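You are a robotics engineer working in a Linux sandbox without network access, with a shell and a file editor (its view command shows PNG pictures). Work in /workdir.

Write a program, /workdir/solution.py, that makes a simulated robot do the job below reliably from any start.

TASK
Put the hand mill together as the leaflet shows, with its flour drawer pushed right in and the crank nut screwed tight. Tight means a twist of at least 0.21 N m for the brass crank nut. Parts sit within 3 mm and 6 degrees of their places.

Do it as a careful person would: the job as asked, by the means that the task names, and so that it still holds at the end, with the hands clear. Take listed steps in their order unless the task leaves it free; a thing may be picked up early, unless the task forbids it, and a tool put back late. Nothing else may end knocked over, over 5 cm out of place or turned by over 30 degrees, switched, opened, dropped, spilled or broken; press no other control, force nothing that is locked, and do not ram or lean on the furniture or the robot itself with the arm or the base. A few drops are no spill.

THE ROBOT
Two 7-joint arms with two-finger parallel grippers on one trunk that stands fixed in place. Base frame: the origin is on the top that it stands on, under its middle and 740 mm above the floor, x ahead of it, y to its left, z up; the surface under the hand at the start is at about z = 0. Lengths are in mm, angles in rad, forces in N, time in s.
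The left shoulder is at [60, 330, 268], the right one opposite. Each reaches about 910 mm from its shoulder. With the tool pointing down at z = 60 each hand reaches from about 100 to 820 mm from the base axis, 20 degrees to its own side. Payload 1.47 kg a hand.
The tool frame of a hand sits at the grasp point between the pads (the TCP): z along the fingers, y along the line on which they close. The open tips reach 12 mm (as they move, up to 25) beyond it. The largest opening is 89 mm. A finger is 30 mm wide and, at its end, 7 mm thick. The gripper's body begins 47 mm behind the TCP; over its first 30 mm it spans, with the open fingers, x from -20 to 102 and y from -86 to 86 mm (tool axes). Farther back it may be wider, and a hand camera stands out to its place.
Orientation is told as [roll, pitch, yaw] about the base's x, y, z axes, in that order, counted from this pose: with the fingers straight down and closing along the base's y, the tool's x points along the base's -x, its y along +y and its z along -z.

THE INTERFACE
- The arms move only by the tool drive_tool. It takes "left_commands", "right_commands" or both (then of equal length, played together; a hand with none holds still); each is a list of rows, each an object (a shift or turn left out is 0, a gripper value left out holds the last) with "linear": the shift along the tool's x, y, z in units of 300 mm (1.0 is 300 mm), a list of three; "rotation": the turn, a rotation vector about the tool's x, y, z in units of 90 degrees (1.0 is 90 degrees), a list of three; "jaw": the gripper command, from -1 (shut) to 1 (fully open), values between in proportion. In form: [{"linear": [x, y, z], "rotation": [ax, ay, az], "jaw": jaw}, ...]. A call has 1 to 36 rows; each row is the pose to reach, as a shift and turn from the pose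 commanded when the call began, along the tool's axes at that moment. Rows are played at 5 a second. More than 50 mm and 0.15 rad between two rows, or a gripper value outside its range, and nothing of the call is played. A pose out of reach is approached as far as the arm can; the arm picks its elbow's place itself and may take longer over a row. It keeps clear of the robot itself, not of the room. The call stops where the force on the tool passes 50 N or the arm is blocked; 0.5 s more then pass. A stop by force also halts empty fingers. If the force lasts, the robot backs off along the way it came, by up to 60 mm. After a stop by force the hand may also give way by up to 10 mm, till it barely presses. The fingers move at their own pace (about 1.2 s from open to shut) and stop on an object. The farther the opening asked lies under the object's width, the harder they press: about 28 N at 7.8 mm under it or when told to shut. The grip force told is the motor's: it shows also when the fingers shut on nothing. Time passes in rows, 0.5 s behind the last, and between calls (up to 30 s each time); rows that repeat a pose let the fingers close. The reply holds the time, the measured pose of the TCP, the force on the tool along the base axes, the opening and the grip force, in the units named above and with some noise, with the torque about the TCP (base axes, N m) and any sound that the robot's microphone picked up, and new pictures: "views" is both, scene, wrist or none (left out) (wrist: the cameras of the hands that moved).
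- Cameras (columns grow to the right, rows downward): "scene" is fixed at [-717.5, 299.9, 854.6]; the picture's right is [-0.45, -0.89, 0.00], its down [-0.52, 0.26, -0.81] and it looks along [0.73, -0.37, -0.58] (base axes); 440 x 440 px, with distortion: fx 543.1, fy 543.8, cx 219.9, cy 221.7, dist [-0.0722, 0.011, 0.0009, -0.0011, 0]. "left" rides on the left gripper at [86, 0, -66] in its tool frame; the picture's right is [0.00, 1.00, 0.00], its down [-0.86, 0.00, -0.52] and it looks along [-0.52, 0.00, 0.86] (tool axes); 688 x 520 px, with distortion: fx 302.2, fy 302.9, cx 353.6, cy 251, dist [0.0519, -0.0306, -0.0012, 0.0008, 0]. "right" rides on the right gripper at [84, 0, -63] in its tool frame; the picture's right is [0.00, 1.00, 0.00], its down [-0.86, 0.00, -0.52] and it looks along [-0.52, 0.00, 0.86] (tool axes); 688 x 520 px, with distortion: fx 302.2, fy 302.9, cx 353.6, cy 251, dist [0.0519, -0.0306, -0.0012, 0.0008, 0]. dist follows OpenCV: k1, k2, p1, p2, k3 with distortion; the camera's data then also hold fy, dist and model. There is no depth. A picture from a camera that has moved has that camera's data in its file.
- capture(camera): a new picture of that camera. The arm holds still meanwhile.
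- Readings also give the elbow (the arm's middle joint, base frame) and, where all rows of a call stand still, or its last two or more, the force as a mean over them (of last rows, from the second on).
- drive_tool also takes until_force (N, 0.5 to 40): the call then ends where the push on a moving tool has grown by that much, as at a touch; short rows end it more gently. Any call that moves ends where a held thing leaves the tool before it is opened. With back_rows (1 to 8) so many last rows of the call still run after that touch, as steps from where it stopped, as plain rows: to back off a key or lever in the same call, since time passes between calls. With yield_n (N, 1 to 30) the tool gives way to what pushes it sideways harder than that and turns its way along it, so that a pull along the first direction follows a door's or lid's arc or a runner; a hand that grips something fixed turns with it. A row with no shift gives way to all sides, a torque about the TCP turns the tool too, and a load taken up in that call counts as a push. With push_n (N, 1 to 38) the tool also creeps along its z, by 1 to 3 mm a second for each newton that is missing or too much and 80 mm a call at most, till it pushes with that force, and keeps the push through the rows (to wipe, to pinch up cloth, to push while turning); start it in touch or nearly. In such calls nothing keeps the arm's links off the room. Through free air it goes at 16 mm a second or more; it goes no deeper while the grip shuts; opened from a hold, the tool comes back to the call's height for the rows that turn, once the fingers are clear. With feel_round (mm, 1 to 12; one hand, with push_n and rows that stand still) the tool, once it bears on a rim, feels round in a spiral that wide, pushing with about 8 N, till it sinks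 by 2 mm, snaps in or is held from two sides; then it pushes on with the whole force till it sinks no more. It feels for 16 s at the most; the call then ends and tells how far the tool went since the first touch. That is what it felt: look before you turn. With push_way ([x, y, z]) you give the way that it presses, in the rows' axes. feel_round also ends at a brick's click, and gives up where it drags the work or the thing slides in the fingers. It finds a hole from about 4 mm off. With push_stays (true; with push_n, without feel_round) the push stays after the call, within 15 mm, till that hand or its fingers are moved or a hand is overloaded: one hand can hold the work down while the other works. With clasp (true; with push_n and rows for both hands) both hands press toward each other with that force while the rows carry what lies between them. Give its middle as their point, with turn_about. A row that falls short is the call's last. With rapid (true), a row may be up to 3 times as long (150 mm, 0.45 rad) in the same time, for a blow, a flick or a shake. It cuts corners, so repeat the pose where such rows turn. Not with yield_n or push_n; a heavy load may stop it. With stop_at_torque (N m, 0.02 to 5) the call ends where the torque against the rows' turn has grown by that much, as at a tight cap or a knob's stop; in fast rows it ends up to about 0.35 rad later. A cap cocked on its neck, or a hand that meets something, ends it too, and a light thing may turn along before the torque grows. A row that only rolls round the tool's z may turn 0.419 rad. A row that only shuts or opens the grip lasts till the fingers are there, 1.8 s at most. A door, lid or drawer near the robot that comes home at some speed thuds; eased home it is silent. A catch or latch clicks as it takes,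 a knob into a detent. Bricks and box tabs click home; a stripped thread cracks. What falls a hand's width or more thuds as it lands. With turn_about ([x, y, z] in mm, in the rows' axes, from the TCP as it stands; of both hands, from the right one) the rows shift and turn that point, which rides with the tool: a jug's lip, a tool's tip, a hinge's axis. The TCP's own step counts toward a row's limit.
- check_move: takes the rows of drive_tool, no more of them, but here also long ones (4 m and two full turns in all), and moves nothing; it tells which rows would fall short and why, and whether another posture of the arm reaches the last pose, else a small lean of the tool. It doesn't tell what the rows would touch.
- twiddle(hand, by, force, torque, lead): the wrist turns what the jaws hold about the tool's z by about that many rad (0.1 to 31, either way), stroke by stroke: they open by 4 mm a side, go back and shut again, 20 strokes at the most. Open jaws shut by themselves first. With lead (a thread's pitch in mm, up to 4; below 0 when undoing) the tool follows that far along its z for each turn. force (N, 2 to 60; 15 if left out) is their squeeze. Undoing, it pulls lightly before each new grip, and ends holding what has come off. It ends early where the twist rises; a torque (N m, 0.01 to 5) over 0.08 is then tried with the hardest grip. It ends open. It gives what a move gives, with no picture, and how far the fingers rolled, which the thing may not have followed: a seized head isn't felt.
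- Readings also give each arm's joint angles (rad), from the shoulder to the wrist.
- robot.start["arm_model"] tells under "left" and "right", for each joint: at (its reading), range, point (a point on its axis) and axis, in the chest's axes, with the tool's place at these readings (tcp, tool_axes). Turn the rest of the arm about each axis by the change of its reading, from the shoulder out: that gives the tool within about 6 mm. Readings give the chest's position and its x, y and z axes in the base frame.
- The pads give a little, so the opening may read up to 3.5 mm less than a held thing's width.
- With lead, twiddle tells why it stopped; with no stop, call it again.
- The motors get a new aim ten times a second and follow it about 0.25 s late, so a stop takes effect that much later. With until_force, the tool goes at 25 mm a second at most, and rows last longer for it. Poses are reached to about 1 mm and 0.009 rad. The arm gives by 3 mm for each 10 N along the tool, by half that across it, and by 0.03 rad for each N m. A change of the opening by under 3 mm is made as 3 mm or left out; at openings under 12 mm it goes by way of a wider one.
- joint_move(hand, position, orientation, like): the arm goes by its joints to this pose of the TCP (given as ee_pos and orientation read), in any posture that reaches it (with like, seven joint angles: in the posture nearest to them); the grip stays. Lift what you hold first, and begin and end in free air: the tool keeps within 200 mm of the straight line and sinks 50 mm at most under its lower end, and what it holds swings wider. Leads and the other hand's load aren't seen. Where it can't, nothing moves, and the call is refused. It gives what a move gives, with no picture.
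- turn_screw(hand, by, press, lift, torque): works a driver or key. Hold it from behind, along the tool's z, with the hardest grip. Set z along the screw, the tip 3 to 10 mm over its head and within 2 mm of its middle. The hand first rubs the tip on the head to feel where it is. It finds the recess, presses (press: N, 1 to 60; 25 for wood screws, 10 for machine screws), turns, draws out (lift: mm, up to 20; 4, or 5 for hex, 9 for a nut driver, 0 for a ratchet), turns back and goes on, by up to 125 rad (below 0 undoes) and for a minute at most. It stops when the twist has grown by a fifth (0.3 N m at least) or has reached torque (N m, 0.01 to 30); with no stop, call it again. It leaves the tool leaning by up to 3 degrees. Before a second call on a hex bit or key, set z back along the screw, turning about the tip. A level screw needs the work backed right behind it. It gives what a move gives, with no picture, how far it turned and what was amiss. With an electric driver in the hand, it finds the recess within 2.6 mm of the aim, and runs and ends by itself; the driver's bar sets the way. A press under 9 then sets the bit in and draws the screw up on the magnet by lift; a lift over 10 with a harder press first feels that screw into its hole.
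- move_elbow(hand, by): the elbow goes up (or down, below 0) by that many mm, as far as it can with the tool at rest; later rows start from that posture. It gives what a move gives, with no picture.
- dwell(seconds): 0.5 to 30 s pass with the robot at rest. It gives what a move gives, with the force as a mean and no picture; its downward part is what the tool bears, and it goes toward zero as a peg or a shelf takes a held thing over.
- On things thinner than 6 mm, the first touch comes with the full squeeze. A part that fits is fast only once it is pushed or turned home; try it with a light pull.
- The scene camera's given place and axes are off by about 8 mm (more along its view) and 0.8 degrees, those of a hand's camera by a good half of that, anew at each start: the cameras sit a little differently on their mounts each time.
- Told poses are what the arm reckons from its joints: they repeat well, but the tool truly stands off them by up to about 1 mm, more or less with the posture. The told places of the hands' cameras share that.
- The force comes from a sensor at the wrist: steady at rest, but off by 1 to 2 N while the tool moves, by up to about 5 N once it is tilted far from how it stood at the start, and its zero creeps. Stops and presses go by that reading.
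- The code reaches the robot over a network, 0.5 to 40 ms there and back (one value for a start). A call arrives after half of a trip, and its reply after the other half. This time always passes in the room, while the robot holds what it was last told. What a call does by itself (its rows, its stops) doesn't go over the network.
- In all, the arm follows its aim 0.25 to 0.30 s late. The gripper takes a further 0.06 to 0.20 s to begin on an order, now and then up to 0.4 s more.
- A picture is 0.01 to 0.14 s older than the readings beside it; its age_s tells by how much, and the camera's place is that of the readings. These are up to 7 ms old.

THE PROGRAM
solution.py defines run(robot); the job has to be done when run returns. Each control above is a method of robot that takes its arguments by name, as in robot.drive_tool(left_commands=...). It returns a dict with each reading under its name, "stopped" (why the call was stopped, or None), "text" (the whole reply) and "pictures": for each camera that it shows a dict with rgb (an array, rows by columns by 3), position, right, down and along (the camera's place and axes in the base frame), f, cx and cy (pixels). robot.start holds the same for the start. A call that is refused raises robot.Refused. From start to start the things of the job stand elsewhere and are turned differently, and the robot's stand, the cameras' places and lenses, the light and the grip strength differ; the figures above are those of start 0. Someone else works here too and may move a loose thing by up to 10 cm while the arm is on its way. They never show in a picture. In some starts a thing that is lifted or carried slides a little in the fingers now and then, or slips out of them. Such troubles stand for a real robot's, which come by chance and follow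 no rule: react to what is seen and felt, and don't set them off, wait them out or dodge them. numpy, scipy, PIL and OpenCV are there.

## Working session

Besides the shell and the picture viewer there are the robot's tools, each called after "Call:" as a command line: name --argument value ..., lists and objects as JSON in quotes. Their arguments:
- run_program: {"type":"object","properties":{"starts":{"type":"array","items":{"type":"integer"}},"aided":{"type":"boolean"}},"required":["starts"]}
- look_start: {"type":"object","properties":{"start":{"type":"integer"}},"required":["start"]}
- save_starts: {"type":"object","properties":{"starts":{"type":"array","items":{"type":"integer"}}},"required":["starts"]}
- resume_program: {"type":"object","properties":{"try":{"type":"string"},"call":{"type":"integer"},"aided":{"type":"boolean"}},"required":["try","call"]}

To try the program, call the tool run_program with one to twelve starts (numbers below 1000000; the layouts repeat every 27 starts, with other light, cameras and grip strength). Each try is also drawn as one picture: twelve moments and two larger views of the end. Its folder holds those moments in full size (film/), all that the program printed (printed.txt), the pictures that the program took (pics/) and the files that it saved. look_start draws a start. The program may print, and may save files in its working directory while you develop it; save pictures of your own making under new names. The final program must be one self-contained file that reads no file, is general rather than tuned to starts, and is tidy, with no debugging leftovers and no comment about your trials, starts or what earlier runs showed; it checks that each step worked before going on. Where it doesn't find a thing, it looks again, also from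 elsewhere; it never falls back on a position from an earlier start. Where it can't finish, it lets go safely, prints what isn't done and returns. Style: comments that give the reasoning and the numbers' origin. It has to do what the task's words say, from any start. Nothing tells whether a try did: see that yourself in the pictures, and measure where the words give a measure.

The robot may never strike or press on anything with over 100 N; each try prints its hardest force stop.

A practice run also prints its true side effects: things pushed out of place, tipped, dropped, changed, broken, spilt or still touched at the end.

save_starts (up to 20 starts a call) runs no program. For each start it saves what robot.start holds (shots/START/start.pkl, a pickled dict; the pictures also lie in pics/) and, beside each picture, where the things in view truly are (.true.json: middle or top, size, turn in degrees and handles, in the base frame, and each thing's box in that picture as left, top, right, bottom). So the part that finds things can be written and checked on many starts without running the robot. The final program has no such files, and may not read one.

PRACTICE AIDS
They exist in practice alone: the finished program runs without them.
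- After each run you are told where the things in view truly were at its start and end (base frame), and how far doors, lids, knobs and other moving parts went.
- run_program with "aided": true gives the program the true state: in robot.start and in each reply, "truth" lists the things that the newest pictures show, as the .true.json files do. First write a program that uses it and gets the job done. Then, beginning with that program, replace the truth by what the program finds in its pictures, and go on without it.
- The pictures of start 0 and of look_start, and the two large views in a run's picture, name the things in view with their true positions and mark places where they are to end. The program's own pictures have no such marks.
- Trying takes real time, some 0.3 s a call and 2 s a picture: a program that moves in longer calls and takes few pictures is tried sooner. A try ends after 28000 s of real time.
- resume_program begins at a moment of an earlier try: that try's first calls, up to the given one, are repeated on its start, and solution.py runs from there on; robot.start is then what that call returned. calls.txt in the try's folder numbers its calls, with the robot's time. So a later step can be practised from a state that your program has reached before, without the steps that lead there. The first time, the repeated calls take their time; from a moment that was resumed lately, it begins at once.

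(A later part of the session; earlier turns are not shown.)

```bash
cd /workdir; cat dev/src/60_job.py | sed -n 1,480p
```

```text
# ---------------------------------------------------------------------------------------------
# The job
# ---------------------------------------------------------------------------------------------
TOUCH = 5.0  # N: well over the sensor's error in motion, well under the 14 N at which parts slide
CREEP = 1.2  # mm a row; a stop then comes 1.5 mm late, which is 5 N more
SEATED = 3.0  # a part that catches on a rim stays 7 mm high at least
PUSHING = 12.0  # the fingers' opening as they push the drawer: they then straddle its knob's top
PITCH = 1.25  # of the nut's thread
NUT_DOWN = 239.5  # the height of its foot on the crank's hub
# Between the pads a part may slide and nod, but hardly move across them or turn otherwise.
IN_FINGERS = [2.5, 0.3, 5.0, 0.004, 0.06, 0.015]
IN_OTHER_FINGERS = [2.5, 1.5, 2.5, 0.008, 0.05, 0.015]  # each arm stands up to 1 mm off its readings


class Step:
    """A part that is lowered onto the mill's axis."""

    def __init__(self, name, grips, host, seat, entry, seats=TURNS, square=-np.inf):
        """host: the part that centres it. seat: its foot's height when home; entry: the height at
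        which it may first touch. seats: how many turns of it fit. square: how deep a square goes
        into its socket."""
        self.name, self.grips, self.host = name, grips, host
        self.seat, self.entry, self.turns, self.square = seat, entry, equal_turns(seats), square

    def way(self, host):
        """The part's poses in the base's axes, from where it hovers to where it is let go."""
        slide = 34 if self.name in ("casing", "shaft") else 18  # how far it may slide and still be held
        return [host @ upright(z=z) for z in (max(self.entry + slide, self.seat + 45), self.seat)]

    def is_on_rim(self, short):
        """For a part that has stopped so far over its seat."""
        return short > self.entry - self.seat - 2

    def is_on(self, pose):
        """Whether the part, at this pose in the base's axes, is on its seat. The crank rocks on its
        square by 5 degrees till the nut is down; the nut is on anywhere along its thread."""
        low, high = (NUT_DOWN, self.seat + 1.5) if self.name == "nut" else (self.seat, self.seat)
        return (np.hypot(*pose[:2, 3]) < 6 and low - 4.5 < pose[2, 3] < high + SEATED
                and pose[2, 2] > np.cos(0.15 if self.host == "shaft" else 0.08))


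class DrawerStep(Step):
    HOME = upright(0, -70.2, 15)

    def way(self, host):
        """It is set on the apron, 3 mm short of the slot, and taken in as far as the fingers allow."""
        return [upright(0, -143, 65), upright(0, -143, self.seat), upright(0, -126, self.seat)]

    def is_on(self, pose):
        return is_near(pose, upright(0, np.clip(pose[1, 3], -134, -70), self.seat), 4.5, 0.1)


STEPS = [
    DrawerStep("drawer", [Grip(56, 70, tips, 0.4, (0, y), SIDES) for tips, y in ((8, 19), (8, 29), (14, 19))], "base", 15, 15, 1),
    Step("bed stone", [Grip(58, 74, 10, 0.4)], "base", 62, 98, 4, 22),
    Step("runner stone", [Grip(58, 74, 3, 0.6)], "base", 86, 98),
    Step("casing", [Grip(84, OPEN, 32, 0.4)], "base", 62, 126),
    Step("cover", [Grip(54, 70, 16, 0.2)], "casing", 121, 128),
    Step("hopper", [Grip(22.4, 32, 38, 0.4)], "cover", 134, 148),
    Step("shaft", [Grip(14.2, 34, 100, 0.6)], "runner stone", 110, 194, 4, 16),
    Step("crank", [Grip(25, 40, 1.5, 0.2, turns=ENDS)], "shaft", 228, 254, 4, 11),
    Step("nut", [Grip(29.5, 44, 3, 0.0)], "shaft", 247, 254)]
ON_NUT = STEPS[-1].grips[0]

# Further grips, good enough for moving a part on the table.
SPARE_GRIPS = {
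    "drawer": [Grip(4, 26, 10, 0.4, (x, 36), SIDES) for x in (26, -26)] + [Grip(4, 26, 10, 0.4, (0, 68), ENDS)],
    "cover": [Grip(84, OPEN, 2, 0.6)],
    "crank": [Grip(22, 40, 16, 0.6, (70, 0)), Grip(35, 50, 1.5, 0.6, (-55, 0), ENDS)],
    "nut": [Grip(29.5, 44, 2, 0.6)]}
# And those that leave room for another hand's fingers.
SPARING_GRIPS = {"drawer": [Grip(56, 70, 8, 0.4, (0, 55), SIDES)],
                 "bed stone": [Grip(58, 74, 15, 0.2)], "runner stone": [Grip(58, 74, 13, 0.2)],
                 "casing": [Grip(84, OPEN, 48, 0.2)], "nut": [Grip(29.5, 44, tips, 0.0) for tips in (8, 12.5)]}
SHAFT_BY_FOOT = Grip(14.2, 34, -49, 0.2, frame=DOWN)


def pushing(turn, lean):
    """The tool's pose, in the drawer's axes, with the fingers' edges on its front. lean: toward the
    mill. The front is 8 mm thick and 39 mm high; the knob reaches up to 29 mm."""
    lean *= 1 if turn == SIDES[0] else -1
    tool = Grip(PUSHING, PUSHING, 31, lean).tool(turn, lean)
    edges = carried(tool, np.array(list(product((FINGER_HALF_WIDTH, -FINGER_HALF_WIDTH), [0], finger_reach(PUSHING) - np.arange(40)))))
    return upright(y=-edges[edges[:, 2] < 39, 1].max() - 8) @ tool


def turning(posture):
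    """The postures of an arm whose hand turns all round."""
    postures = np.tile(posture, (13, 1))
    postures[:, 6] = np.linspace(-3, 3, 13)
    return postures


def turns_on_table(thing):
    return equal_turns(1 if thing.symmetry == 1 else TURNS)


class Job:
    def __init__(self, robot):
        self.room = Room(robot)
        self.planner = Planner(self.room)
        self.things = self.room.things
        self.mill = self.things["base"]  # it takes in each part that is home
        self.shaft = self.things["shaft"]
        self.fitted = {"base": np.eye(4)}  # the poses of those parts' tops, in the base's axes
        self.left = list(STEPS)
        self.mill_missed_at = []  # during the present step
        self.pushes = 0  # how often the drawer has been pushed
        self.over_nut = None  # the posture from which the nut is worked

    # --- Planning ----------------------------------------------------------------------------

    def way_in(self, step):
        """The host tells where the mill's axis lies for a part, and how its square is turned."""
        top = self.fitted[step.host]
        return [self.mill.pose @ pose for pose in step.way(upright(*top[:2, 3], 0, yaw_of(top)))]

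    def plan(self, step):
        thing = self.things[step.name]
        suits = self.can_screw if step.name == "nut" else None
        plan = self.planner.carry(thing, step.grips, self.way_in(step), step.turns, suits)
        if thing.fallen and not (plan and plan.cost < 2 * EASY):
            return self.righting(step).plan() or plan
        return plan

    def righting(self, step):
        grips = dict.fromkeys(self.room.arms, step.grips + SPARING_GRIPS.get(step.name, []) + SPARE_GRIPS.get(step.name, []))
        if step.name == "shaft":
            # It goes straight on to the mill, so the arm that is farther off only holds it for the other.
            grips[max(grips, key=lambda arm: np.linalg.norm(arm.shoulder - self.mill.pose[:3, 3]))] = [SHAFT_BY_FOOT]
        return Righting(self.planner, self.things[step.name], grips)

    def plan_move(self, step, spot):
        thing = self.things[step.name]
        grips = step.grips + SPARE_GRIPS.get(step.name, [])
        return self.planner.carry(thing, grips, way_down(spot), turns_on_table(thing))

    def plan_if(self, step, poses):
        """The plan there would be if things stood at these poses, or (None) nowhere."""
        before = {thing: thing.pose for thing in poses}
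        for thing, pose in poses.items():
            thing.pose = pose
        plan = self.plan(step)
        for thing, pose in before.items():
            thing.pose = pose
        return plan

    def prepare(self, step, now):
        """Where the step has no easy plan now: (part, plan, spot) for moving one part on the table
        so that it gets one, or None. That part is a neighbour in the way, or the step's own."""
        thing = self.things[step.name]
        limit = now.cost - 1.5 if now else np.inf
        ends = [thing.pose[:3, 3], self.way_in(step)[1][:3, 3]]
        near = [each for each in STEPS[STEPS.index(step) + 1:] if each.name != "shaft"
                and cdist([self.things[each.name].pose[:3, 3]], ends).min() < 170]
        gone = {self.things[each.name]: None for each in near}

        def helps(poses):
            plan = self.plan_if(step, poses)
            return plan and plan.cost < limit

        if near and helps(gone):
            # Those that may stay are put back one by one; one of the rest is moved.
            for each in near:
                other = self.things[each.name]
                if helps({key: None for key in gone if key is not other}):
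                    del gone[other]
                    continue
                for spot in self.planner.free_spots(other, ends):
                    plan = self.plan_move(each, spot)
                    if plan:
                        return other, plan, spot
        for spot in self.planner.free_spots(thing, ends[1:] * (step.name == "drawer")) * (step.name != "shaft"):
            plan = helps({thing: spot}) and self.plan_move(step, spot)
            if plan:
                return thing, plan, spot
        return None

    def can_screw(self, arm, posture):
        tool = raised(arm.tool_at(posture), -50)
        clearance = self.planner.clearance(arm, 40, skip=["nut", "crank"])
        return len(arm.postures(tool)) and clearance.of_postures(turning(arm.posture_near(posture, tool))).min() > 0

    def spots_for(self, thing):
        """Where a held part may be put: upright if it can be, else as it lies under a hand that
        points down; if nowhere else, then back where it was taken from."""
        free, hanging = self.planner.free_spots(thing), DOWN @ thing.in_hand
        lying = raised(hanging, -carried(hanging, outline_points(thing.solids, 24))[:, 2].min())
        lying[:2, 3] -= carried(lying, thing.middle)[:2]
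        standing = [self.things["holder"].pose @ IN_HOLDER] if thing is self.shaft else free
        return standing + [spot @ turned @ lying for spot in free for turned in equal_turns(4)] + [thing.pose]

    # --- Taking and putting down -------------------------------------------------------------

    def measure_held(self, arm, view):
        """Parts slide down in the fingers, so the pose in the hand is measured before it matters."""
        thing, pads = arm.load, arm.pads()
        slides = np.array([pose_of(-slide * arm.tool[2, :3] * [1, 0, 1]) for slide in np.arange(-5, np.clip(thing.height - arm.hold.tips, 20, 40), 0.5)])
        if thing is self.shaft and not thing.fallen:
            # The opening tells if it has slid so far that the fingers hold its square or its stud.
            at_least = np.select([arm.opening < 8.7, arm.opening < 12], [131, 119])
            thing.move(upright(z=min(0, inverse(thing.in_hand)[2, 3] - finger_reach(arm.opening) - at_least)))
            # It mirrors its surroundings and shows only its top, which tells nothing about a nod.
            slides = np.concatenate([across @ slides for across in moves(y=1, step=0.5)])
            self.room.measure([view], thing, [slides], [0.5, 0.3, 5, 0.003, 0.003, 0.003], pads, 0.75)
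        elif not self.room.measure([view], thing, [slides], IN_FINGERS, pads):
            self.search_in_hand(arm, view)

    def search_in_hand(self, arm, view):
        """For a part that has been pushed aside. One that was fallen may have caught on something
        as it was lifted, and have nodded far."""
        thing, pads, options = arm.load, arm.pads(), [(0, arm.load.in_hand)]
        shifts = product(range(-12, 13, 2), range(-6, 21, 2), np.arange(-0.4, 0.41, 0.08))
        wide = np.array([pose_of((x, 0, z), rot_y(nod)) for x, z, nod in shifts])
        for nod in np.arange(-1.5, 1.6, 0.5) if thing.fallen else [0]:
            thing.in_hand = options[0][1] @ pads @ pose_of(turn=rot_y(nod)) @ inverse(pads)
            share = self.room.measure([view], thing, [wide], IN_FINGERS, pads, SURE)
            options.append((share * len(self.room.sighting(view, thing).edges), thing.in_hand))
        thing.in_hand = max(options, key=first)[1]

    def measure_standing(self, views, thing):
        """Measures a thing where it is taken to be, or tells that it is not there."""
        if not self.room.check(views, thing):
            raise Trouble(f"the {thing.name} is not where it was", thing)

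    def host_of(self, thing):
        """What a part rests on that is neither fallen nor on the table."""
        holder = self.things["holder"]
        return holder if apart(thing.pose, holder.pose @ IN_HOLDER) < 5 else self.mill

    def measure_loose(self, view, thing):
        if thing is self.shaft and not thing.fallen:
            # The shaft is a poor mark for the camera, but what it stands in is a good one.
            host = self.host_of(thing)
            own = inverse(host.pose) @ thing.pose
            self.measure_standing([view], host)
            host.settle()
            thing.pose = host.pose @ own
        else:
            self.measure_standing([view], thing)
            if thing.on_table:
                thing.settle()

    def close_on(self, thing, plan, way):
        """Takes the open hand along its way to a part and shuts it; tells the part's pose in the hand."""
        arm, (above, tool, *_) = plan.arm, way
        arm.go(above)
        if arm.straight(tool, 4, until_force=TOUCH):
            arm.grip(0)
            if abs(arm.opening - plan.grip.width) < 3.5:
                # Closing centres the part between the pads.
                return pose_of((inverse(arm.tool) @ tool)[:3, 3] * [1, 0, 1]) @ inverse(plan.grasp)
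            arm.grip(plan.grip.opening)
        arm.go(above, 8)
        raise Trouble(f"the fingers did not get round the {thing.name}", thing)

    def pick(self, thing, plan):
        """Tells whether the part was taken; it is left if it stands otherwise than was planned for."""
        arm, planned = plan.arm, thing.pose
        arm.hold = plan.grip
        self.planner.failed.append(planned @ plan.grasp)
        self.room.make_way_for(arm)
        arm.grip(plan.grip.opening)
        arm.travel(plan.posture)
        self.measure_loose(arm.look(), thing)
        if not is_near(thing.pose, planned, 8, 0.15):
            self.planner.failed.pop()
            return False
        way = pick_way(thing, plan.grasp)
        thing.in_hand, arm.load = self.close_on(thing, plan, way), thing
        arm.go(way[2], 8)
        self.measure_held(arm, arm.look())
        return True

    def hand_over(self, giver, step):
        thing, taker = giver.load, self.room.other(giver)
        self.room.make_way_for(giver)
        plan = next((plan for posture, plan in self.righting(step).meetings(giver) if giver.try_travel(posture)), None)
        if not plan:
            raise Trouble(f"the hands cannot meet to turn the {thing.name} over")
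        self.measure_held(giver, giver.look())
        taker.hold = plan.grip
        taker.grip(plan.grip.opening)
        taker.travel(plan.posture)
        hover = taker.aim
        try:
            view = taker.look()
            view.tool = giver.tool  # The part rides on that tool.
            self.room.measure([view], thing, [moves(3, 1, 3, step=1)], IN_OTHER_FINGERS, giver.pads())
            thing.in_hand = self.close_on(thing, plan, way_along(self.room.pose_now(thing) @ plan.grasp))
        except Trouble:
            taker.grip(plan.grip.opening)
            taker.go(hover, 8)
            taker.travel(taker.home)
            self.room.last_arm = giver
            raise
        giver.load, taker.load, thing.fallen = None, thing, plan.grip is SHAFT_BY_FOOT
        giver.grip(giver.hold.release)
        giver.go(way_along(giver.aim)[0], 8)
        giver.travel(giver.home)
        self.measure_held(taker, taker.look())
        if thing is not self.shaft:
            self.put_down(taker, self.spots_for(thing))

    def bring(self, arm, way, turns):
        """Takes the held part to the beginning of a way; tells how it is turned for that."""
        thing, options = arm.load, []
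        for turned in turns:
            plan = self.planner.to_place(arm, thing, arm.hold, inverse(thing.in_hand), [pose @ turned for pose in way])
            if plan:
                options.append((plan[0] + 0.5 * joint_distance(arm.q, plan[1]), plan[1], turned))
        for _, posture, turned in sorted(options, key=first):
            if (thing.name != "nut" or way[0][2, 3] < 100 or self.can_screw(arm, posture)) and arm.try_travel(posture):
                return turned
        return None

    def let_go(self, arm, rise):
        arm.unload()
        arm.grip(arm.hold.release)
        arm.go(raised(arm.aim, rise), 12)

    def put_down(self, arm, spots):
        """Sets the held part on the first of the spots that it can be brought to."""
        thing, touched_early = arm.load, False
        for spot in spots:
            turned = self.bring(arm, way_down(spot), turns_on_table(thing))
            if turned is None:
                continue
            self.measure_held(arm, arm.look())
            tool = spot @ turned @ inverse(thing.in_hand)
            arm.go(raised(tool, 45))
            if arm.straight(raised(tool, 10), 4, until_force=TOUCH):
                arm.straight(raised(tool, -6), CREEP, until_force=TOUCH)
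                self.let_go(arm, 45)
                thing.pose, thing.fallen = spot @ turned, spot[2, 2] < np.cos(0.08)
                if thing.on_table:
                    thing.settle()
                return
            if touched_early:
                # At two spots in a row: then it is the table that it touches.
                self.let_go(arm, 45)
                raise Trouble(f"the {thing.name} was not held as it seemed to be", thing)
            touched_early = True
            arm.go(raised(tool, 45), 8)
        raise Trouble(f"there is no place to put the {thing.name} down")

    # --- Fitting -----------------------------------------------------------------------------

    def take_in(self, thing):
        self.fitted[thing.name] = inverse(self.mill.pose) @ thing.pose @ upright(z=thing.height)
        self.mill.take_in(self.things.pop(thing.name))

    def measure_mill(self, view):
        """A hand that leans far, or holds a large part, may see too little of the mill to miss it;
        so it does if the mill was missed once and then found in the same place."""
        if self.room.check([view], self.mill) or len(self.room.sighting(view, self.mill).edges) <= 30:
            return
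        if not any(apart(self.mill.pose, pose) < 8 for pose in self.mill_missed_at):
            self.mill_missed_at.append(self.mill.pose)
            raise Trouble("the mill is not where it was", self.mill)

    def measure_stud(self, view):
        """The shaft stands loose in its bush, so its threaded top is measured for itself."""
        shaft = self.shaft
        shaft.pose = self.mill.pose @ self.fitted["shaft"] @ upright(z=-shaft.height)
        if not self.room.measure([view], shaft, [moves(4, 4, step=1)], [3, 3, 0.3, 1e-4, 1e-4, 1e-4]):
            return False
        self.fitted["shaft"] = inverse(self.mill.pose) @ shaft.pose @ upright(z=shaft.height)
        return True

    def bring_to_mill(self, arm, step):
        turned = self.bring(arm, self.way_in(step), step.turns)
        if turned is None:
            raise Trouble(f"there is no free way for the {step.name}")
        return turned

    def take_aim(self, arm, step, turned):
        """Measures the part and its place in one picture; gives the tool's way from there."""
        above = arm.aim
        for aside in (25, -25, 35) if step.name == "crank" else (0, 20, -20):
            # The crank's own bar hides the shaft from a camera straight over it.
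            if aside:
                arm.go(above @ upright(y=aside))
            view = arm.look()
            self.measure_held(arm, view)
            self.measure_mill(view)
            if step.host != "shaft" or self.measure_stud(view):
                break
        return [pose @ turned @ inverse(arm.load.in_hand) for pose in self.way_in(step)]

    def short(self, arm, step):
        """By how much the held part stands over its seat."""
        return self.room.place_of(arm.load)[2] - self.mill.pose[2, 3] - step.seat

    def lower(self, arm, step):
        """Lowers the part till it touches; tells by how much it then stays over its seat."""
        arm.straight(raised(arm.aim, -self.short(arm, step) - 4), CREEP, until_force=TOUCH)
        self.measure_held(arm, arm.look())
        print(step.name, "short", round(self.short(arm, step), 1), arm.force)
        return self.short(arm, step)

    def coax(self, arm, step, short, sweep):
        """Helps on a part that has stopped short of its seat."""
        def press(poses, force, **options):
            arm.play(poses, push_n=force, push_way=(arm.aim[:3, :3].T @ [0, 0, -1]).tolist(), **options)

        if step.is_on_rim(short):
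            press([arm.aim] * 4, 9, feel_round=4)
            return
        if step.square - (8 if step.host == "base" else np.inf) < short < step.square + 3:
            # Its square may be turned off the socket, and stand on it or in its chamfer.
            axis = upright(*self.room.place_of(arm.load))
            angles = sweep * np.sin(np.linspace(0, 2 * np.pi, 37)[1:])
            press([axis @ upright(yaw=angle) @ inverse(axis) @ arm.aim for angle in angles], 5)
        # It may rub on one side of a close fit.
        before, along_pads = arm.aim, np.cross(arm.aim[:3, 1], [0, 0, 1])
        press([arm.aim] * 10, 8, yield_n=2)
        drift = (arm.aim - before)[:3, 3] @ along_pads
        if step.name in ("casing", "cover") and self.short(arm, step) > 1.8 and abs(drift) > 0.5:
            # A wide part rather nods in the fingers, about the edge that has caught. The hand has
            # drifted away from that edge; going on that way drags it free, and a push levels it.
            press(between(arm.aim, pose_of(3 * np.sign(drift) * along_pads) @ arm.aim, 0.4, 1), 4)
            press([arm.aim] * 10, 8, yield_n=2)

    def lower_home(self, arm, step):
        """Brings the held part to its seat; where it catches, lifts it and takes aim anew."""
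        turned, felt = self.bring_to_mill(arm, step), np.eye(4)
        for attempt in range(4):
            above, home = self.take_aim(arm, step, turned)
            aimed = (home @ arm.load.in_hand)[:2, 3]
            arm.go(felt @ above)
            arm.straight(felt @ raised(home, step.entry - step.seat + 4), 4, until_force=TOUCH)
            # On the rim, a second look comes before feeling round.
            last, short = np.inf if attempt else step.entry - step.seat, self.lower(arm, step)
            while SEATED < short < last - 2:
                # A sweep of 45 degrees either way finds any square; the base's would not turn along after.
                self.coax(arm, step, short, 0.8 if attempt and step.host != "base" else 0.12)
                last, short = short, self.lower(arm, step)
            # Deep in its bush the shaft stands by itself, and can be measured and taken anew.
            if short <= SEATED or (attempt and arm.load is self.shaft and short < 50):
                return
            # The camera may be 2 mm off each time; a part that has entered tells where the axis is.
            felt = upright(*(self.room.place_of(arm.load)[:2] - aimed).clip(-3, 3) * (not step.is_on_rim(short)))
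            arm.go(raised(arm.aim, above[2, 3] - arm.aim[2, 3]), 6)
        raise Trouble(f"the {step.name} does not go in")

    def fit_part(self, arm, step):
        thing = arm.load
        self.lower_home(arm, step)
        if step.name == "nut":
            arm.unload()
            self.spin_nut(arm, step.seat - NUT_DOWN)
            return
        self.let_go(arm, step.way(np.eye(4))[0][2, 3] - step.seat)
        view = arm.look()
        self.measure_mill(view)
        thing.pose = upright(*thing.pose[:2, 3], self.mill.pose[2, 3] + step.seat, yaw_of(thing.pose))
        rocks = 0.06 if step.name == "crank" else 1e-3
        deviations = [2, 2, 0.3 if thing is self.shaft else 3, rocks, rocks, 0.1]
        if not self.room.measure([view], thing, [moves(3, 3, step=1)], deviations, least=GLIMPSED):
            raise Trouble(f"the {step.name} is not seen on its seat", thing)
        print(step.name, "sits", six_of(inverse(self.mill.pose) @ thing.pose))

    def fit_drawer(self, arm, step):
        above, on_apron, inside = self.take_aim(arm, step, self.bring_to_mill(arm, step))
        arm.go(above)
        arm.go(raised(on_apron, 6), 8)
        arm.straight(raised(on_apron, -3), 0.8, until_force=3)
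        height = arm.tool[2, 3] + 0.7 - on_apron[2, 3]
        print("apron", height)
        # The slot leaves the drawer about as much room as the camera may be off by.
        for aside, up in ((0, 0), (1.2, 0), (-1.2, 0), (0, 1), (0, -0.8)):
            nudge = pose_of(self.mill.pose[:3, :3] @ [aside, 0, height + up])
            arm.go(nudge @ on_apron)
            if arm.straight(nudge @ inside, CREEP, until_force=TOUCH):
                self.let_go(arm, 60)
                return
            arm.go(nudge @ on_apron, 4)
```

```bash
cd /workdir; cat dev/src/60_job.py | sed -n 480,830p
```

```text
            arm.go(nudge @ on_apron, 4)
        raise Trouble("the drawer caught on its slot")

    def go_to_push(self, drawer):
        """Tells the arm and its way. Where the robot's own body stands close before the mill, the
        hand begins leaning further over the mill and straightens up as it pushes."""
        start, end = (inverse(self.mill.pose) @ drawer.pose)[1, 3] - 6, DrawerStep.HOME[1, 3] - 3
        options = []
        for further, arm, lean, turn in product((0, 0.4), self.room.arms, (0, 0.2, -0.2, 0.4, -0.4), SIDES):
            stations = (start, 70, lean + further), (start, 15, lean + further), (max(start, end - 9), 15, lean), (end, 15, lean)
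            way = [self.mill.pose @ upright(0, y, z) @ pushing(turn, each) for y, z, each in stations]
            plan = self.planner.clearance(arm, PUSHING, skip=["drawer"]).best_posture(way)
            if plan:
                cost = plan[0] + 3 * abs(lean) + 10 * further + 0.5 * joint_distance(arm.q, plan[1])
                options.append((cost, arm, plan[1], way))
        for _, arm, posture, way in sorted(options, key=first):
            self.room.make_way_for(arm)
            arm.grip(PUSHING)
            if arm.try_travel(posture):
                return arm, way
        raise Trouble("no hand can push the drawer")

    def push_drawer(self, drawer):
        arm, way = self.go_to_push(drawer)
        before = self.mill.pose
        self.measure_mill(arm.look())
        way = [self.mill.pose @ inverse(before) @ pose for pose in way]
        arm.go(way[0])
        if not arm.straight(way[1], 4, until_force=TOUCH):
            raise Trouble("the fingers met something in front of the drawer", drawer)
        inward = self.mill.pose[:3, 1]
        if arm.straight(way[2], 2 * CREEP, until_force=TOUCH):
            arm.straight(pose_of(10 * inward) @ way[3], CREEP, until_force=TOUCH)
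        stopped_at, end = arm.tool, inverse(self.mill.pose) @ way[3]
        arm.go(pose_of(-6 * inward) @ arm.aim)
        arm.go(raised(arm.aim, 55))
        view = arm.look()
        self.measure_mill(view)
        beyond = (inverse(self.mill.pose) @ stopped_at - end)[1, 3] - 3
        print("pushed", beyond)
        home = self.mill.pose @ DrawerStep.HOME
        drawer.pose = home @ upright(y=min(beyond, 0))
        seen = self.room.measure([view], drawer, deviations=[1, 3, 1, 0.005, 0.005, 0.01])
        print("drawer sits", six_of(inverse(self.mill.pose) @ drawer.pose))
        # Either measure may be 2 mm off; a drawer that keeps stopping that near is at its stop.
        doubt, self.pushes = 1.5 + 0.7 * self.pushes, self.pushes + 1
        if not (abs(beyond - 1) < 1.5 + doubt or (seen and apart(drawer.pose, home) < doubt)):
            raise Trouble("the drawer is not right in", None if seen else drawer)
        drawer.pose = home

    # --- The nut -----------------------------------------------------------------------------

    def look_at_nut(self, arm, wrist):
        """Measures nut and crank from above, with the last joint at this angle. Tells how far
        the nut stands over its seat."""
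        nut, crank = self.things["nut"], self.things["crank"]
        for other_angle in (0, 1.5, -1.5):
            arm.travel(np.r_[self.over_nut[:6], np.clip(wrist + other_angle, -2.9, 2.9)])
            view = arm.look()
            self.measure_mill(view)
            # The crank may have turned along to anywhere, so it hides nothing as yet.
            crank.pose, yaw = None, yaw_of(crank.pose)
            found = self.room.measure([view], nut, [moves(z=9, step=0.5)], [3, 3, 3, 0.01, 0.01, 1e-3])
            crank.pose = upright(*nut.pose[:2, 3], self.mill.pose[2, 3] + 228, yaw)
            if found and self.find_crank_turn(view):
                if other_angle:
                    arm.travel(np.r_[self.over_nut[:6], wrist])
                return nut.pose[2, 3] - self.mill.pose[2, 3] - NUT_DOWN
        raise Trouble("the nut and the crank cannot be made out", nut)

    def find_crank_turn(self, view):
        crank = self.things["crank"]
        before, options = crank.pose, []
        for turned in equal_turns(12):
            crank.pose = before @ turned
            sighting, poses = self.room.sighting(view, crank), crank.pose @ moves(yaw=0.27, turn=0.0175)
            if len(sighting.edges):
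                options += zip(sighting.strength(poses) / len(sighting.edges) ** 0.5, poses)
        crank.pose = max(options, key=first, default=(0, before))[1]
        return self.room.measure([view], crank, deviations=[1, 1, 1, 0.04, 0.04, 0.1])

    def on_nut(self, arm):
        """Lowers the open fingers round the nut."""
        x, y, z = self.things["nut"].pose[:3, 3]
        tool = upright(x, y, z, yaw_of(arm.aim @ DOWN)) @ ON_NUT.tool(0, 0)
        arm.go(raised(tool, 22), 10)
        if not arm.straight(tool, 3, until_force=TOUCH):
            raise Trouble("the fingers met something beside the nut")

    def off_nut(self, arm):
        arm.grip(ON_NUT.opening)
        arm.go(raised(arm.aim, 45), 12)

    def spin_nut(self, arm, to_go):
        """Once the nut is down, it only takes the crank round with it, which does no harm."""
        angle = 2 * np.pi * (to_go / PITCH + 0.7)
        for _ in range(4):
            reply = arm.call("twiddle", arm.aim, hand=arm.name, by=min(angle, 31), torque=0.15, lead=PITCH)
            arm.aim = arm.tool
            angle -= reply["fingers rolled"]
            if reply["stopped"] or angle < 1:
                break
        self.things["nut"].pose = upright(*arm.tool[:2, 3], self.mill.pose[2, 3] + NUT_DOWN)
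        self.off_nut(arm)

    def turn_nut(self, arm, by, per_row, torque):
        """One clockwise stroke; tells whether the twist rose to the torque."""
        self.on_nut(arm)
        arm.grip(0)
        if abs(arm.opening - ON_NUT.width) > 3.5:
            raise Trouble("the fingers did not close on the nut")
        angles = np.linspace(0, by, int(by / per_row) + 2)[1:]
        reply = arm.play([arm.aim @ upright(yaw=angle) for angle in angles], stop_at_torque=torque)
        self.off_nut(arm)
        return "torque" in (reply["stopped"] or "")

    def run_nut_down(self, arm):
        for _ in range(4):
            to_go = self.look_at_nut(arm, 0)
            print("to go", to_go)
            if to_go < 1.5:
                return
            self.on_nut(arm)
            self.spin_nut(arm, to_go)
        raise Trouble("the nut does not run down its thread")

    def turn_crank_to(self, arm, yaw, within):
        """By the nut, and clockwise only, which cannot loosen it."""
        for _ in range(6):
            by = (yaw_of(self.things["crank"].pose) - yaw + within) % (2 * np.pi) - within
            print("crank to turn", by)
            if by < within:
                return
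            by = min(by - 0.01, 3.3)
            self.look_at_nut(arm, -by / 2)
            self.turn_nut(arm, by, 0.12, 0.2)
            self.look_at_nut(arm, by / 2)
        raise Trouble("the crank does not turn")

    def tighten(self, arm, stop):
        """Crank, shaft and runner turn at 0.07 N m, so the other hand has to stop the crank."""
        helper = self.room.other(arm)
        _, posture, way, bearing = stop
        self.turn_crank_to(arm, bearing + 0.75, 0.2)
        helper.grip(0)
        helper.travel(posture)
        try:
            helper.go(way[1], 8)
            for torque in (0.3, 0.3, 0.3, 0.24, 0.24):
                # The stop pushes the crank sideways; the pads take that best when they face that way.
                facing = arm.q[6] + yaw_of(arm.tool @ DOWN) - bearing - 0.4
                self.look_at_nut(arm, wrap(facing + 0.5, np.pi) - 0.5)
                if self.turn_nut(arm, 1.2, 0.035, torque):
                    return
            raise Trouble("the nut is down, but could not be tightened")
        finally:
            helper.go(way[0], 12)
            helper.travel(helper.home)
            self.room.last_arm = arm

    def plan_screwing(self):
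        """(arm, its posture over the nut, the other hand's plan for stopping the crank)"""
        axis, options = upright(*self.things["crank"].pose[:3, 3]), []
        for arm in self.room.arms:
            x, y, _ = axis[:3, 3] - arm.shoulder
            tool = axis @ upright(z=57, yaw=np.arctan2(y, x) + np.pi) @ ON_NUT.tool(0, 0)
            postures = arm.postures(tool)
            cost = arm.strain(postures) + [0.5 * joint_distance(np.r_[arm.q[:6], q[6]], q) for q in postures]
            for k in np.argsort(cost)[:60:4]:
                stop = self.can_screw(arm, postures[k]) and self.planner.crank_stop(self.room.other(arm), axis, turning(postures[k]))
                if stop:
                    options.append((cost[k] + stop[0], arm, postures[k], stop))
                    break
        if not options:
            raise Trouble("the hands cannot both get at the crank")
        return min(options, key=first)[1:]

    def finish_nut(self):
        arm, self.over_nut, stop = self.plan_screwing()
        self.room.make_way_for(arm)
        arm.hold = ON_NUT
        arm.grip(ON_NUT.opening)
        self.run_nut_down(arm)
        self.tighten(arm, stop)
        self.look_at_nut(arm, arm.q[6])
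        self.turn_crank_to(arm, yaw_of(self.mill.pose), 0.05)

    # --- When things go wrong ----------------------------------------------------------------

    def from_axis(self, thing):
        return np.linalg.norm((carried(thing.pose, thing.middle) - self.mill.pose[:3, 3])[:2])

    def check_top(self):
        """A part that falls on the mill may knock off the one that was fitted last, whose step is
        then to do again. The drawer cannot be hit, and the shaft holds all that it goes through."""
        step = STEPS[STEPS.index(self.left[0]) - 1]
        if step not in STEPS[1:6]:
            return
        views = self.room.look_from(self.mill.pose[:2, 3])
        self.room.check(views, self.mill)
        part = self.things[step.name] = self.mill.give_back()
        if self.room.sightings(views, part) and not self.room.measure(views, part, deviations=[1, 1, 1, 0.01, 0.01, 0.05], least=GLIMPSED):
            self.left.insert(0, step)
            raise Trouble(f"the {part.name} is no longer on its seat", part)
        self.take_in(part)

    def find_perched(self, thing, views):
        """Looks for a part over its seat, and straight under where it was last known to be."""
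        step, last, options = self.left[0], thing.pose, [(0, None)]
        # The shaft stands only in a hole. Its top alone is too small a mark, so its sides count too.
        thing.fallen, least, play = (True, FOUND, 1) if thing is self.shaft else (False, 0.6, 3)
        seat = self.way_in(step)[-1]
        perches = [(seat, min(last[2, 3], step.entry))] if thing.name == step.name and apart(seat, last) < 200 else []
        perches.append((self.things["holder"].pose @ IN_HOLDER, 0) if thing is self.shaft else (raised(last, -10), last[2, 3]))
        for perch, highest in perches:
            for z in np.arange(perch[2, 3], max(highest, perch[2, 3]) + 10, 10):
                thing.pose = upright(*perch[:2, 3], z, yaw_of(last))
                searches = [moves(play + 1, play + 1, 6, step=2)] + [moves(yaw=0.8)] * bool(thing.symmetry)
                share = z > 5 and self.room.measure(views, thing, searches, [play, play] + PERCHED[2:], least=least)
                options.append((share, thing.pose))
        share, pose = max(options, key=first)
        thing.pose, thing.fallen = pose if share else last, False
        if share and thing is self.shaft and pose[2, 3] < 50:
            thing.pose = self.things["holder"].pose @ IN_HOLDER
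        return share and not thing.on_table

    def recover(self, lost):
        """Backs off, and finds out anew where the lost things are, and all that is near the hand."""
        room, arm = self.room, self.room.last_arm
        mill_moved = self.mill in lost
        hit = any(thing in lost and not thing.on_table and self.from_axis(thing) < 150 for thing in room.standing())
        if not arm.load and arm.hold:
            arm.grip(max(arm.opening, arm.hold.release))
        arm.rise(150)
        views = room.look_round(arm)
        aloft = [thing for thing in room.standing() if not (thing.on_table or thing.fallen)]
        # What rests on the mill or in the holder goes where that goes.
        hosts = {thing: self.host_of(thing) for thing in aloft if thing not in lost}
        places = {thing: inverse(host.pose) @ thing.pose for thing, host in hosts.items()}
        missing = [thing for thing in room.standing(aloft) if thing in lost]
        missing += [thing for thing in room.standing(aloft + missing)
                    if apart(thing.pose, arm.tool) < 400 and room.sightings(views, thing) and not room.check(views, thing)]
        all_views = room.find(missing, views, [thing.pose[:2, 3] for thing in missing[:2]])
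        for thing in aloft:
            if thing in hosts:
                thing.pose = hosts[thing].pose @ places[thing]
            elif not self.find_perched(thing, all_views):
                thing.fallen = True
                room.find([thing], views, [thing.pose[:2, 3]])
        lost.clear()
        if hit:
            self.check_top()
        for arm in room.arms:
            if arm.load and (arm.load.fallen or arm.load is not self.shaft) and not mill_moved:
                # Another grasp may do better.
                self.put_down(arm, self.spots_for(arm.load))

    def give_up(self, trouble):
        print(f"Not done: {', '.join(step.name for step in self.left)} ({trouble}).")
        for arm in self.room.arms:
            try:
                if arm.load:
                    self.put_down(arm, self.spots_for(arm.load))
                arm.rise(150)
            except Trouble as further:
                print(f"Also, {further}.")

    # --- The whole ---------------------------------------------------------------------------

    def fetch(self, step):
        """Gets the step's part into a hand, or does something else that is needed for that."""
        thing = self.things[step.name]
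        for arm in self.room.arms:
            if arm.load:
                self.put_down(arm, self.spots_for(arm.load))
        plan = self.plan(step)
        move = (not plan or plan.cost > 2 * EASY) and self.prepare(step, plan)
        print("plan", step.name, plan and (round(plan.cost, 1), plan.arm.name, round(tilt_of(plan.grasp), 2), plan.posture), move and move[0].name)
        if move:
            moved, plan, spot = move
            if self.pick(moved, plan):
                self.put_down(plan.arm, [spot] + self.spots_for(moved))
        elif plan:
            self.pick(thing, plan)
        else:
            raise Trouble(f"no hand can get at the {step.name}", thing if thing.fallen else None)

    def is_in_the_way(self, thing):
        return thing.held or (self.room.place_of(thing)[2] > 40 and self.from_axis(thing) < 90)

    def advance(self):
        """Does what comes next. A part that is not yet due, but lies on the mill, is put aside first."""
        step = next((each for each in self.left[1:] if self.is_in_the_way(self.things[each.name])), self.left[0])
        thing, due = self.things[step.name], step is self.left[0]
        arm = self.room.holder_of(thing)
        if arm and due and arm.hold in step.grips and tilt_of(thing.in_hand) < 0.85:
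            thing.fallen = False
            (self.fit_drawer if step.name == "drawer" else self.fit_part)(arm, step)
        elif arm and thing.fallen and not can_stand_up(thing, arm.hold, inverse(thing.in_hand)):
            self.hand_over(arm, step)
        elif arm:
            self.put_down(arm, self.spots_for(thing))
        elif not (due and step.is_on(inverse(self.mill.pose) @ thing.pose)):
            self.fetch(step)
        else:
            if step.name == "drawer":
                self.push_drawer(thing)
            elif step.name == "nut":
                self.finish_nut()
            if step.name not in ("crank", "nut"):
                self.take_in(thing)
            self.left.remove(step)

    def persist(self, step):
        """A step takes three rounds if all goes well."""
        troubles, lost = [], []
        self.planner.failed.clear()
        self.mill_missed_at.clear()
        for _ in range(60):
            try:
                if lost:
                    self.recover(lost)
                self.advance()
            except Trouble as trouble:
                print("TROUBLE", step.name, trouble)
                troubles.append(str(trouble))
                lost.append(trouble.lost)
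                if troubles.count(str(trouble)) > 4:
                    raise
            if step not in self.left:
                return
        raise Trouble(f"there was no getting on with the {step.name}")

    def run(self):
        try:
            self.room.survey()
            for step in STEPS:
                self.persist(step)
        except Trouble as trouble:
            self.give_up(trouble)
        for arm in self.room.arms:
            arm.try_travel(arm.home)


def run(robot):
    Job(robot).run()
```

```bash
cd /workdir; cat dev/src/50_room.py; cat dev/t_top3.py
```

```text
# ---------------------------------------------------------------------------------------------
# The room: what is where
# ---------------------------------------------------------------------------------------------
LOOKOUT_HEIGHT = 335.0  # the open fingers then pass 58 mm over the tallest thing, the leaflet
CLOSE_LOOK = 140.0  # from that far over a part, a pixel is 0.75 mm
LOOKOUT_TURNS = np.radians([-135, -45, 45, 135])  # of the last joint: four pictures all round
LOOKOUTS = [(560, -150), (560, 150), (380, -520), (380, 520), (200, -130), (200, 130)]
FOUND = 0.5  # of a thing that is there, 0.7 to 1 of the marks agree
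SURE = 0.7
GLIMPSED = 0.35  # enough where a thing was felt or seen a moment ago
# Large things first: they tell what they hide, and where nothing else can stand.
SEARCH_ORDER = ["leaflet", "base", "casing", "hopper", "holder", "cover", "drawer", "runner stone",
                "bed stone", "crank", "nut", "shaft"]


def moves(x=0, y=0, z=0, yaw=0, step=1.5, turn=0.03):
    """All moves up to so far either way, on a grid."""
    axes = [each * np.arange(-int(limit / each), int(limit / each) + 1)
            for limit, each in zip((x, y, z, yaw), (step, step, step, turn))]
    return np.array([upright(*move) for move in product(*axes)])


def searches_for(thing, reach):
    """For a thing on the table that may be reach mm off."""
    if thing.name == "leaflet":
        return [moves(y=reach, yaw=0.13, step=2, turn=0.01), moves(x=150, step=2)]
    if thing.name.endswith("stone"):
        # Its outline does not tell how its square is turned.
        return [moves(reach, reach, step=reach / 8), moves(yaw=0.8)]
    return [moves(reach, reach, yaw=0.07 * bool(thing.symmetry), step=reach / 8, turn=0.07)]


class Room:
    def __init__(self, robot):
        self.robot = robot
        self.things = mill_things()
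        self.arms = [Arm(name, robot, self) for name in ("right", "left")]
        self.last_arm = self.arms[0]
        pictures = robot.start["pictures"]
        self.overview = [arm.view_of(pictures[arm.name]) for arm in self.arms]
        self.scene = View(pictures["scene"], None, np.zeros(6), self.robot_spheres())
        self.been = np.zeros((0, 2))
        self.update_walls()
        # Till the things are found, anything up to the leaflet's height may stand anywhere.
        self.unknown = [block(210, 1200, -900, 900, 0, 263)]

    def other(self, arm):
        return self.arms[arm is self.arms[0]]

    def robot_spheres(self):
        mast = np.array(beads(0, (0, 0, 25), (0, 0, 85), 60, 2) + beads(0, (-5, 0, 110), (-170, 0, 750), 30, 22))
        # A camera that sits far back sees the front edge of its gripper's body.
        edge = [(12, y, -57.5, 10) for y in range(-40, 41, 8)]
        # The spheres bulge out of the pads, and would hide the thin shaft between them.
        parts = [arm.spheres(arm.q, np.r_[hand_spheres(max(arm.opening, 19 * bool(arm.load))), edge]) for arm in self.arms]
        parts.append((mast[:, 1:4], mast[:, 4]))
        return tuple(np.concatenate(arrays) for arrays in zip(*parts))

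    def update_walls(self):
        """The wall stands behind the table, so it lies outside the convex hull of all the table
        that was seen and of the places where the arms were. A line is (nx, ny, d)."""
        self.table = seen_table(self.overview + [self.scene])
        self.table_edges = ConvexHull(self.table).equations
        self.been = np.r_[self.been, self.robot_spheres()[0][:, :2]]
        lines = ConvexHull(np.r_[self.table, self.been]).equations
        self.walls = lines[lines[:, 0] > 0.3]

    def standing(self, without=()):
        return [thing for thing in self.things.values()
                if thing.pose is not None and not thing.held and thing not in without]

    def standing_solids(self, without=()):
        return [solid for thing in self.standing(without) for solid in placed(thing.pose, thing.solids)]

    def holder_of(self, thing):
        return next((arm for arm in self.arms if arm.load is thing), None)

    def pose_now(self, thing):
        return self.holder_of(thing).tool @ thing.in_hand if thing.held else thing.pose

    def place_of(self, thing):
        return self.pose_now(thing)[:3, 3]

    # --- Measuring ---------------------------------------------------------------------------

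    def sighting(self, view, thing):
        others = self.standing_solids([thing])
        for arm in self.arms:
            if arm.load and arm.load is not thing:
                others += placed((view.tool if view.mount is arm.mount else arm.tool) @ arm.load.in_hand, arm.load.solids)
        return Sighting(view, thing, others)

    def sightings(self, views, thing):
        """The thing in the four nearest pictures that show enough of it."""
        views = sorted(views, key=lambda view: np.linalg.norm(view.pose[:3, 3] - self.place_of(thing)))
        sightings = (self.sighting(view, thing) for view in views)
        return list(islice((each for each in sightings if len(each.edges) >= 8), 4))

    def measure(self, views, thing, searches=(), deviations=STANDING, about=np.eye(4), least=FOUND, reluctance=0.0):
        """Fits a thing to pictures. Tells the share of its marks that agree; if too few do, it
        tells 0 and the thing stays where it was taken to be.

        searches: lists of moves; from each in turn the best is taken before a fit. These and the
        deviations that the fit may make count in the frame about, given in the thing's axes.
        reluctance: how many more marks a move has to bring, by the square of its length.
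        """
        before, play = (thing.pose, thing.in_hand), {thing: play_of(deviations, about)}
        for search in searches:
            costs = reluctance * (search[:, :3, 3] ** 2).sum(1)
            sightings, search = self.sightings(views, thing), about @ search @ inverse(about)
            if sightings:
                thing.move(search[(sum(each.strength(each.pose @ search) for each in sightings) - costs).argmax()])
                fit(sightings, play, (3,))
        share = fit(self.sightings(views, thing), play, (3, 2))
        if share < least:
            thing.pose, thing.in_hand = before
        return share * (share >= least)

    def check(self, views, thing):
        """Measures a thing that should be within 8 mm of its pose; tells whether it is."""
        if thing.fallen:
            level = pose_of(thing.middle, thing.pose[:3, :3].T)
            return self.measure(views, thing, [moves(8, 8, yaw=0.07, step=1, turn=0.07)], LYING, level, GLIMPSED)
        return self.measure(views, thing, searches_for(thing, 8), STANDING if thing.on_table else PERCHED, reluctance=0.06)

    def calibrate(self, rounds):
        """Fits both hands' cameras and all things to the pictures together."""
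        things = [thing for thing in self.standing() if thing.name not in ("shaft", "leaflet")]
        fingers = [finger_sighting(views) for views in rounds]
        play = {thing: play_of(STANDING) for thing in things} | {each.thing: RIGID for each in fingers}
        for reaches in ((10, 7), (5, 4), (3, 2)):
            sightings = [self.sighting(view, thing) for view in self.overview for thing in things]
            fit(sightings + fingers, play, reaches, calibrate=True)
        for thing in things:
            thing.settle()

    # --- Finding -----------------------------------------------------------------------------

    def is_free(self, places):
        """Whether places lie on the table and beside all that is known to stand there."""
        feet = [drum(60, 0, 100, *arm.shoulder[:2]) for arm in self.arms]
        low = [(pose, size) for pose, size in MAST + feet + self.standing_solids() if pose[2, 3] - size[2] < 10]
        on_table = (places[..., :2] @ self.table_edges[:, :2].T + self.table_edges[:, 2]).max(-1) < 20
        return on_table & (Solids(low).distance(places + [0, 0, 1]).min(-1) > 4)

    def chart(self, views, cell):
        return Chart(views, self.table.min(0), self.table.max(0), cell)

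    def guesses(self, thing, chart):
        """(score, pose) from a thing's colours. The stones' squares are too small to tell so."""
        looks_round = thing.name.endswith("stone") or not thing.symmetry
        yaws = np.arange(1 if looks_round else 48 // thing.symmetry) * np.pi / 24
        thing.pose = None
        found = chart.guesses(thing, yaws, self.is_free, 10 if thing.name == "leaflet" else 4)
        return [(score, pose) for score, pose in found if score > 0.15]

    def locate(self, thing, chart, least):
        """Tries the guesses from a thing's colours against its edges, and keeps the best."""
        options = [(0, None)]
        for score, thing.pose in self.guesses(thing, chart):
            share = self.measure(chart.views, thing, searches_for(thing, 3 * chart.cell), least=least)
            options.append((score * share, thing.pose))
        thing.pose = max(options, key=first)[1]
        if thing.pose is not None:
            thing.settle()

    def locate_all(self, things, views, least):
        """Tells which of the things are still missing."""
        fine, coarse = self.chart(views, 4), self.chart(views, 12)
        for thing in sorted(things, key=lambda thing: SEARCH_ORDER.index(thing.name)):
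            if not thing.fallen:
                self.locate(thing, coarse if thing.name == "leaflet" else fine, least)
        return [thing for thing in things if thing.pose is None]

    def locate_fallen(self, thing, views):
        """Outlines tell roughly how a part may lie, its edges decide. Tells the share that agrees."""
        hunt, options = Hunt(thing, views, self.standing([thing])), [(-np.inf, 0, None)]
        deviations, middle = [3, 3, 3, 4 / thing.radius, 4 / thing.radius, 0.2], pose_of(thing.middle)
        for place in hunt.places():
            for thing.pose in hunt.poses_near(place):
                fit(self.sightings(views, thing), {thing: play_of(deviations, middle)}, (6, 4))
                share = self.measure(views, thing, [moves(z=3, yaw=0.8)] * (thing.symmetry == 4), deviations, middle, 0)
                # The marks for it, less those against it: upside down, the nut has just a few more.
                marks = (2 * share - 1) * sum(len(each.edges) for each in self.sightings(views, thing))
                options.append((marks + 500 * hunt.scores(thing.pose[None])[0], share, thing.pose))
        _, share, thing.pose = max(options, key=first)
        return share

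    def hunt(self, thing, views):
        """Looks for a part any way up, and makes sure from close by. Tells whether it was found."""
        fallen, thing.fallen = thing.fallen, True
        for look in range(4):
            share = self.locate_fallen(thing, views)
            if look and share > FOUND:
                if thing.name == "casing" and thing.pose[2, 2] < 0:
                    thing.move(upright(z=thing.height) @ DOWN)  # It is the same either way up.
                if thing.on_table:
                    thing.settle()
                return True
            if share < (0.4 if look else 0.25):
                break
            *place, height = carried(thing.pose, thing.middle)
            views = self.look_from(place, height + CLOSE_LOOK) or views
        thing.pose, thing.fallen = None, fallen
        return False

    def find(self, things, views, near=()):
        """Locates things; till all are found, the hands look from further places. Gives all the views.

        near: once parts have been handled, the places to look first. Parts may then lie any way up.
        """
        before, newest = {thing: thing.pose for thing in things}, views
        for thing in things:
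            thing.pose = None
        lookouts = list(near) + sorted(LOOKOUTS, key=lambda place: cdist([place], near).min()) if near else LOOKOUTS
        for count, place in enumerate(lookouts + [None]):
            things = self.locate_all(things, views, SURE if count < 3 else FOUND)
            if near and newest:
                things = [thing for thing in things
                          if not (thing.name in UNDERSIDES and (thing.fallen or count) and self.hunt(thing, newest))]
            # The leaflet matters only as something in the way.
            if place is None or (all(thing.name == "leaflet" for thing in things) and count >= 2 * len(things)):
                break
            newest = self.look_from(place)
            views = views + newest
        for thing in things:
            thing.pose = before[thing]  # The arms still keep clear of where it was last seen.
        missing = [thing.name for thing in things if thing.name != "leaflet"]
        if missing:
            raise Trouble("cannot find the " + ", ".join(missing))
        return views

    # --- Looking round -----------------------------------------------------------------------

    def go_to_lookout(self, arm, wanted, height=LOOKOUT_HEIGHT):
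        """Takes the hand as near to a place over the table as it can turn all round there."""
        clearance = arm.clearance()
        places = np.concatenate([grid_points(np.arange(60, 700, 40.0), np.arange(-600, 601, 40.0), z).reshape(-1, 3)
                                 for z in np.arange(height, max(height + 60, LOOKOUT_HEIGHT + 30), 60)])
        for place in places[np.argsort(np.linalg.norm(places - [*wanted, height], axis=1))[:600]]:
            x, y, _ = place - arm.shoulder
            options = arm.postures(upright(*place, np.arctan2(y, x) + np.pi) @ DOWN)
            if len(options) and arm.strain(options).min() < 1:
                turning = np.tile(options[arm.strain(options).argmin()], (13, 1))
                turning[:, 6] = np.linspace(LOOKOUT_TURNS[0], LOOKOUT_TURNS[-1], 13)
                if clearance.of_postures(turning).min() > TRAVEL_SLACK:
                    return arm.try_travel(turning[0 if arm.q[6] < 0 else -1])
        return False

    def look_round(self, arm):
        """Pictures from where the hand is, with the last joint turned as far round as there is room."""
        views, clearance = [], arm.clearance()
        for turn in LOOKOUT_TURNS[::1 if arm.q[6] < 0 else -1]:
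            goal = np.r_[arm.q[:6], turn]
            if abs(arm.q[6] - turn) < 0.1 or (clearance.of_postures(np.linspace(arm.q, goal, 20)).min() > 5
                                              and arm.leg(arm.q, goal)):
                views.append(arm.look())
        return views or [arm.look()]

    def look_from(self, place, height=LOOKOUT_HEIGHT):
        """The pictures that the nearer free hand takes over a place, if it gets there."""
        arm = min(self.arms, key=lambda arm: (bool(arm.load), np.linalg.norm(arm.shoulder[:2] - place)))
        self.make_way_for(arm)
        return self.look_round(arm) if self.go_to_lookout(arm, place, height) else []

    def survey(self):
        for arm in sorted(self.arms, key=lambda arm: -arm.mirror * arm.tool[1, 3]):
            self.go_to_lookout(arm, (320, -230 * arm.mirror))
        rounds = [self.look_round(arm) for arm in self.arms]
        for views in rounds:
            calibrate_by_fingers(views)
            self.overview += views
        self.update_walls()
        for arm in self.arms:
            self.choose_home(arm)
        # The fingers tell little about a camera's tilt; the plainest things, found by colour, do.
        chart = self.chart(self.overview, 5)
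        for name in ("base", "casing", "drawer", "cover", "runner stone", "bed stone", "crank", "nut"):
            self.things[name].pose = max(self.guesses(self.things[name], chart), key=first, default=(0, None))[1]
        self.calibrate(rounds)
        shaft = self.things["shaft"]
        self.find([thing for thing in self.things.values() if thing is not shaft], self.overview)
        self.calibrate(rounds)
        shaft.pose = self.things["holder"].pose @ IN_HOLDER
        self.unknown = []

    def choose_home(self, arm):
        """The arm waits drawn in, high up and turned away from the middle of the table."""
        clearance = arm.clearance()
        for bearing in np.radians([90, 110, 70, 130, 50, 150, 30]) * -arm.mirror:
            place = arm.shoulder + rot_z(bearing) @ [290, 0, LOOKOUT_HEIGHT - arm.shoulder[2]]
            options = arm.postures(upright(*place, bearing + np.pi) @ DOWN)
            arm.home = options[arm.strain(options).argmin()]
            if clearance.of_postures(arm.home[None])[0] > TRAVEL_SLACK:
                return
        arm.home = arm.q

    def make_way_for(self, arm):
        other = self.other(arm)
        if not other.load and not is_near(other.tool, other.tool_at(other.home), 10, 0.1):
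            other.travel(other.home)


def finger_sighting(views):
    """The fingers are the one thing that stays dark in all pictures of a hand's camera."""
    view = copy.copy(views[0])
    view.smooth = np.max([each.smooth for each in views], axis=0)
    view.sight = np.full_like(view.sight, 1e4)
    return Sighting(view, open_fingers())


def calibrate_by_fingers(views):
    """A camera that sits 10 mm off sees the fingers 30 px off, so the fit begins at many places."""
    mount, results = views[0].mount, []
    for shift in product((0, -7, 7), (0, -7, 7), (0, -10, 10, -20, 20)):
        mount[:] = *shift, 0, 0, 0
        fingers = finger_sighting(views)
        share = fit([fingers], {fingers.thing: RIGID}, (25, 12, 6, 3), calibrate=True)
        results.append((share, mount.copy()))
        if share > 0.95:
            break
    mount[:] = max(results, key=first)[1]
    for view in views:
        view.draw_robot()
from hlib import *
from collections import defaultdict
R=defaultdict(list)
for d in sorted(glob.glob('/workdir/runs/037_*')+glob.glob('/workdir/runs/038_*')+glob.glob('/workdir/runs/040_*')):
    run=os.path.basename(d).replace('_start',':'); L=load(run); done=set()
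    for k,e in enumerate(L):
        if e['where']!='take_aim' or e['load'][0] in done or e['load'][0] in('drawer','bed stone','crank','nut'): continue
        name=e['load'][0]; done.add(name); nx=L[k+1]
        T=things_at(nx if name in nx['poses'] else e); mill=T['base']; th=T[name]; th.in_hand=nx['load'][1] if nx['load'] else e['load'][1]
        v=view(e,e['mount']); p=T['x']=mill.give_back(); room=room_of(T)
        class A: load=th; mount=v.mount
        room.arms=[A]; 
        room.holder_of=lambda t:None
        s=room.sighting(v,p); n=len(s.edges); sh=room.measure([v],p,[moves(2,2,step=1)],[1,1,1,.01,.01,.05],least=0)
        R[p.name].append((n,round(float(sh),2)))
for k,v in R.items(): print(k,sorted(v,key=lambda x:x[1]))
```

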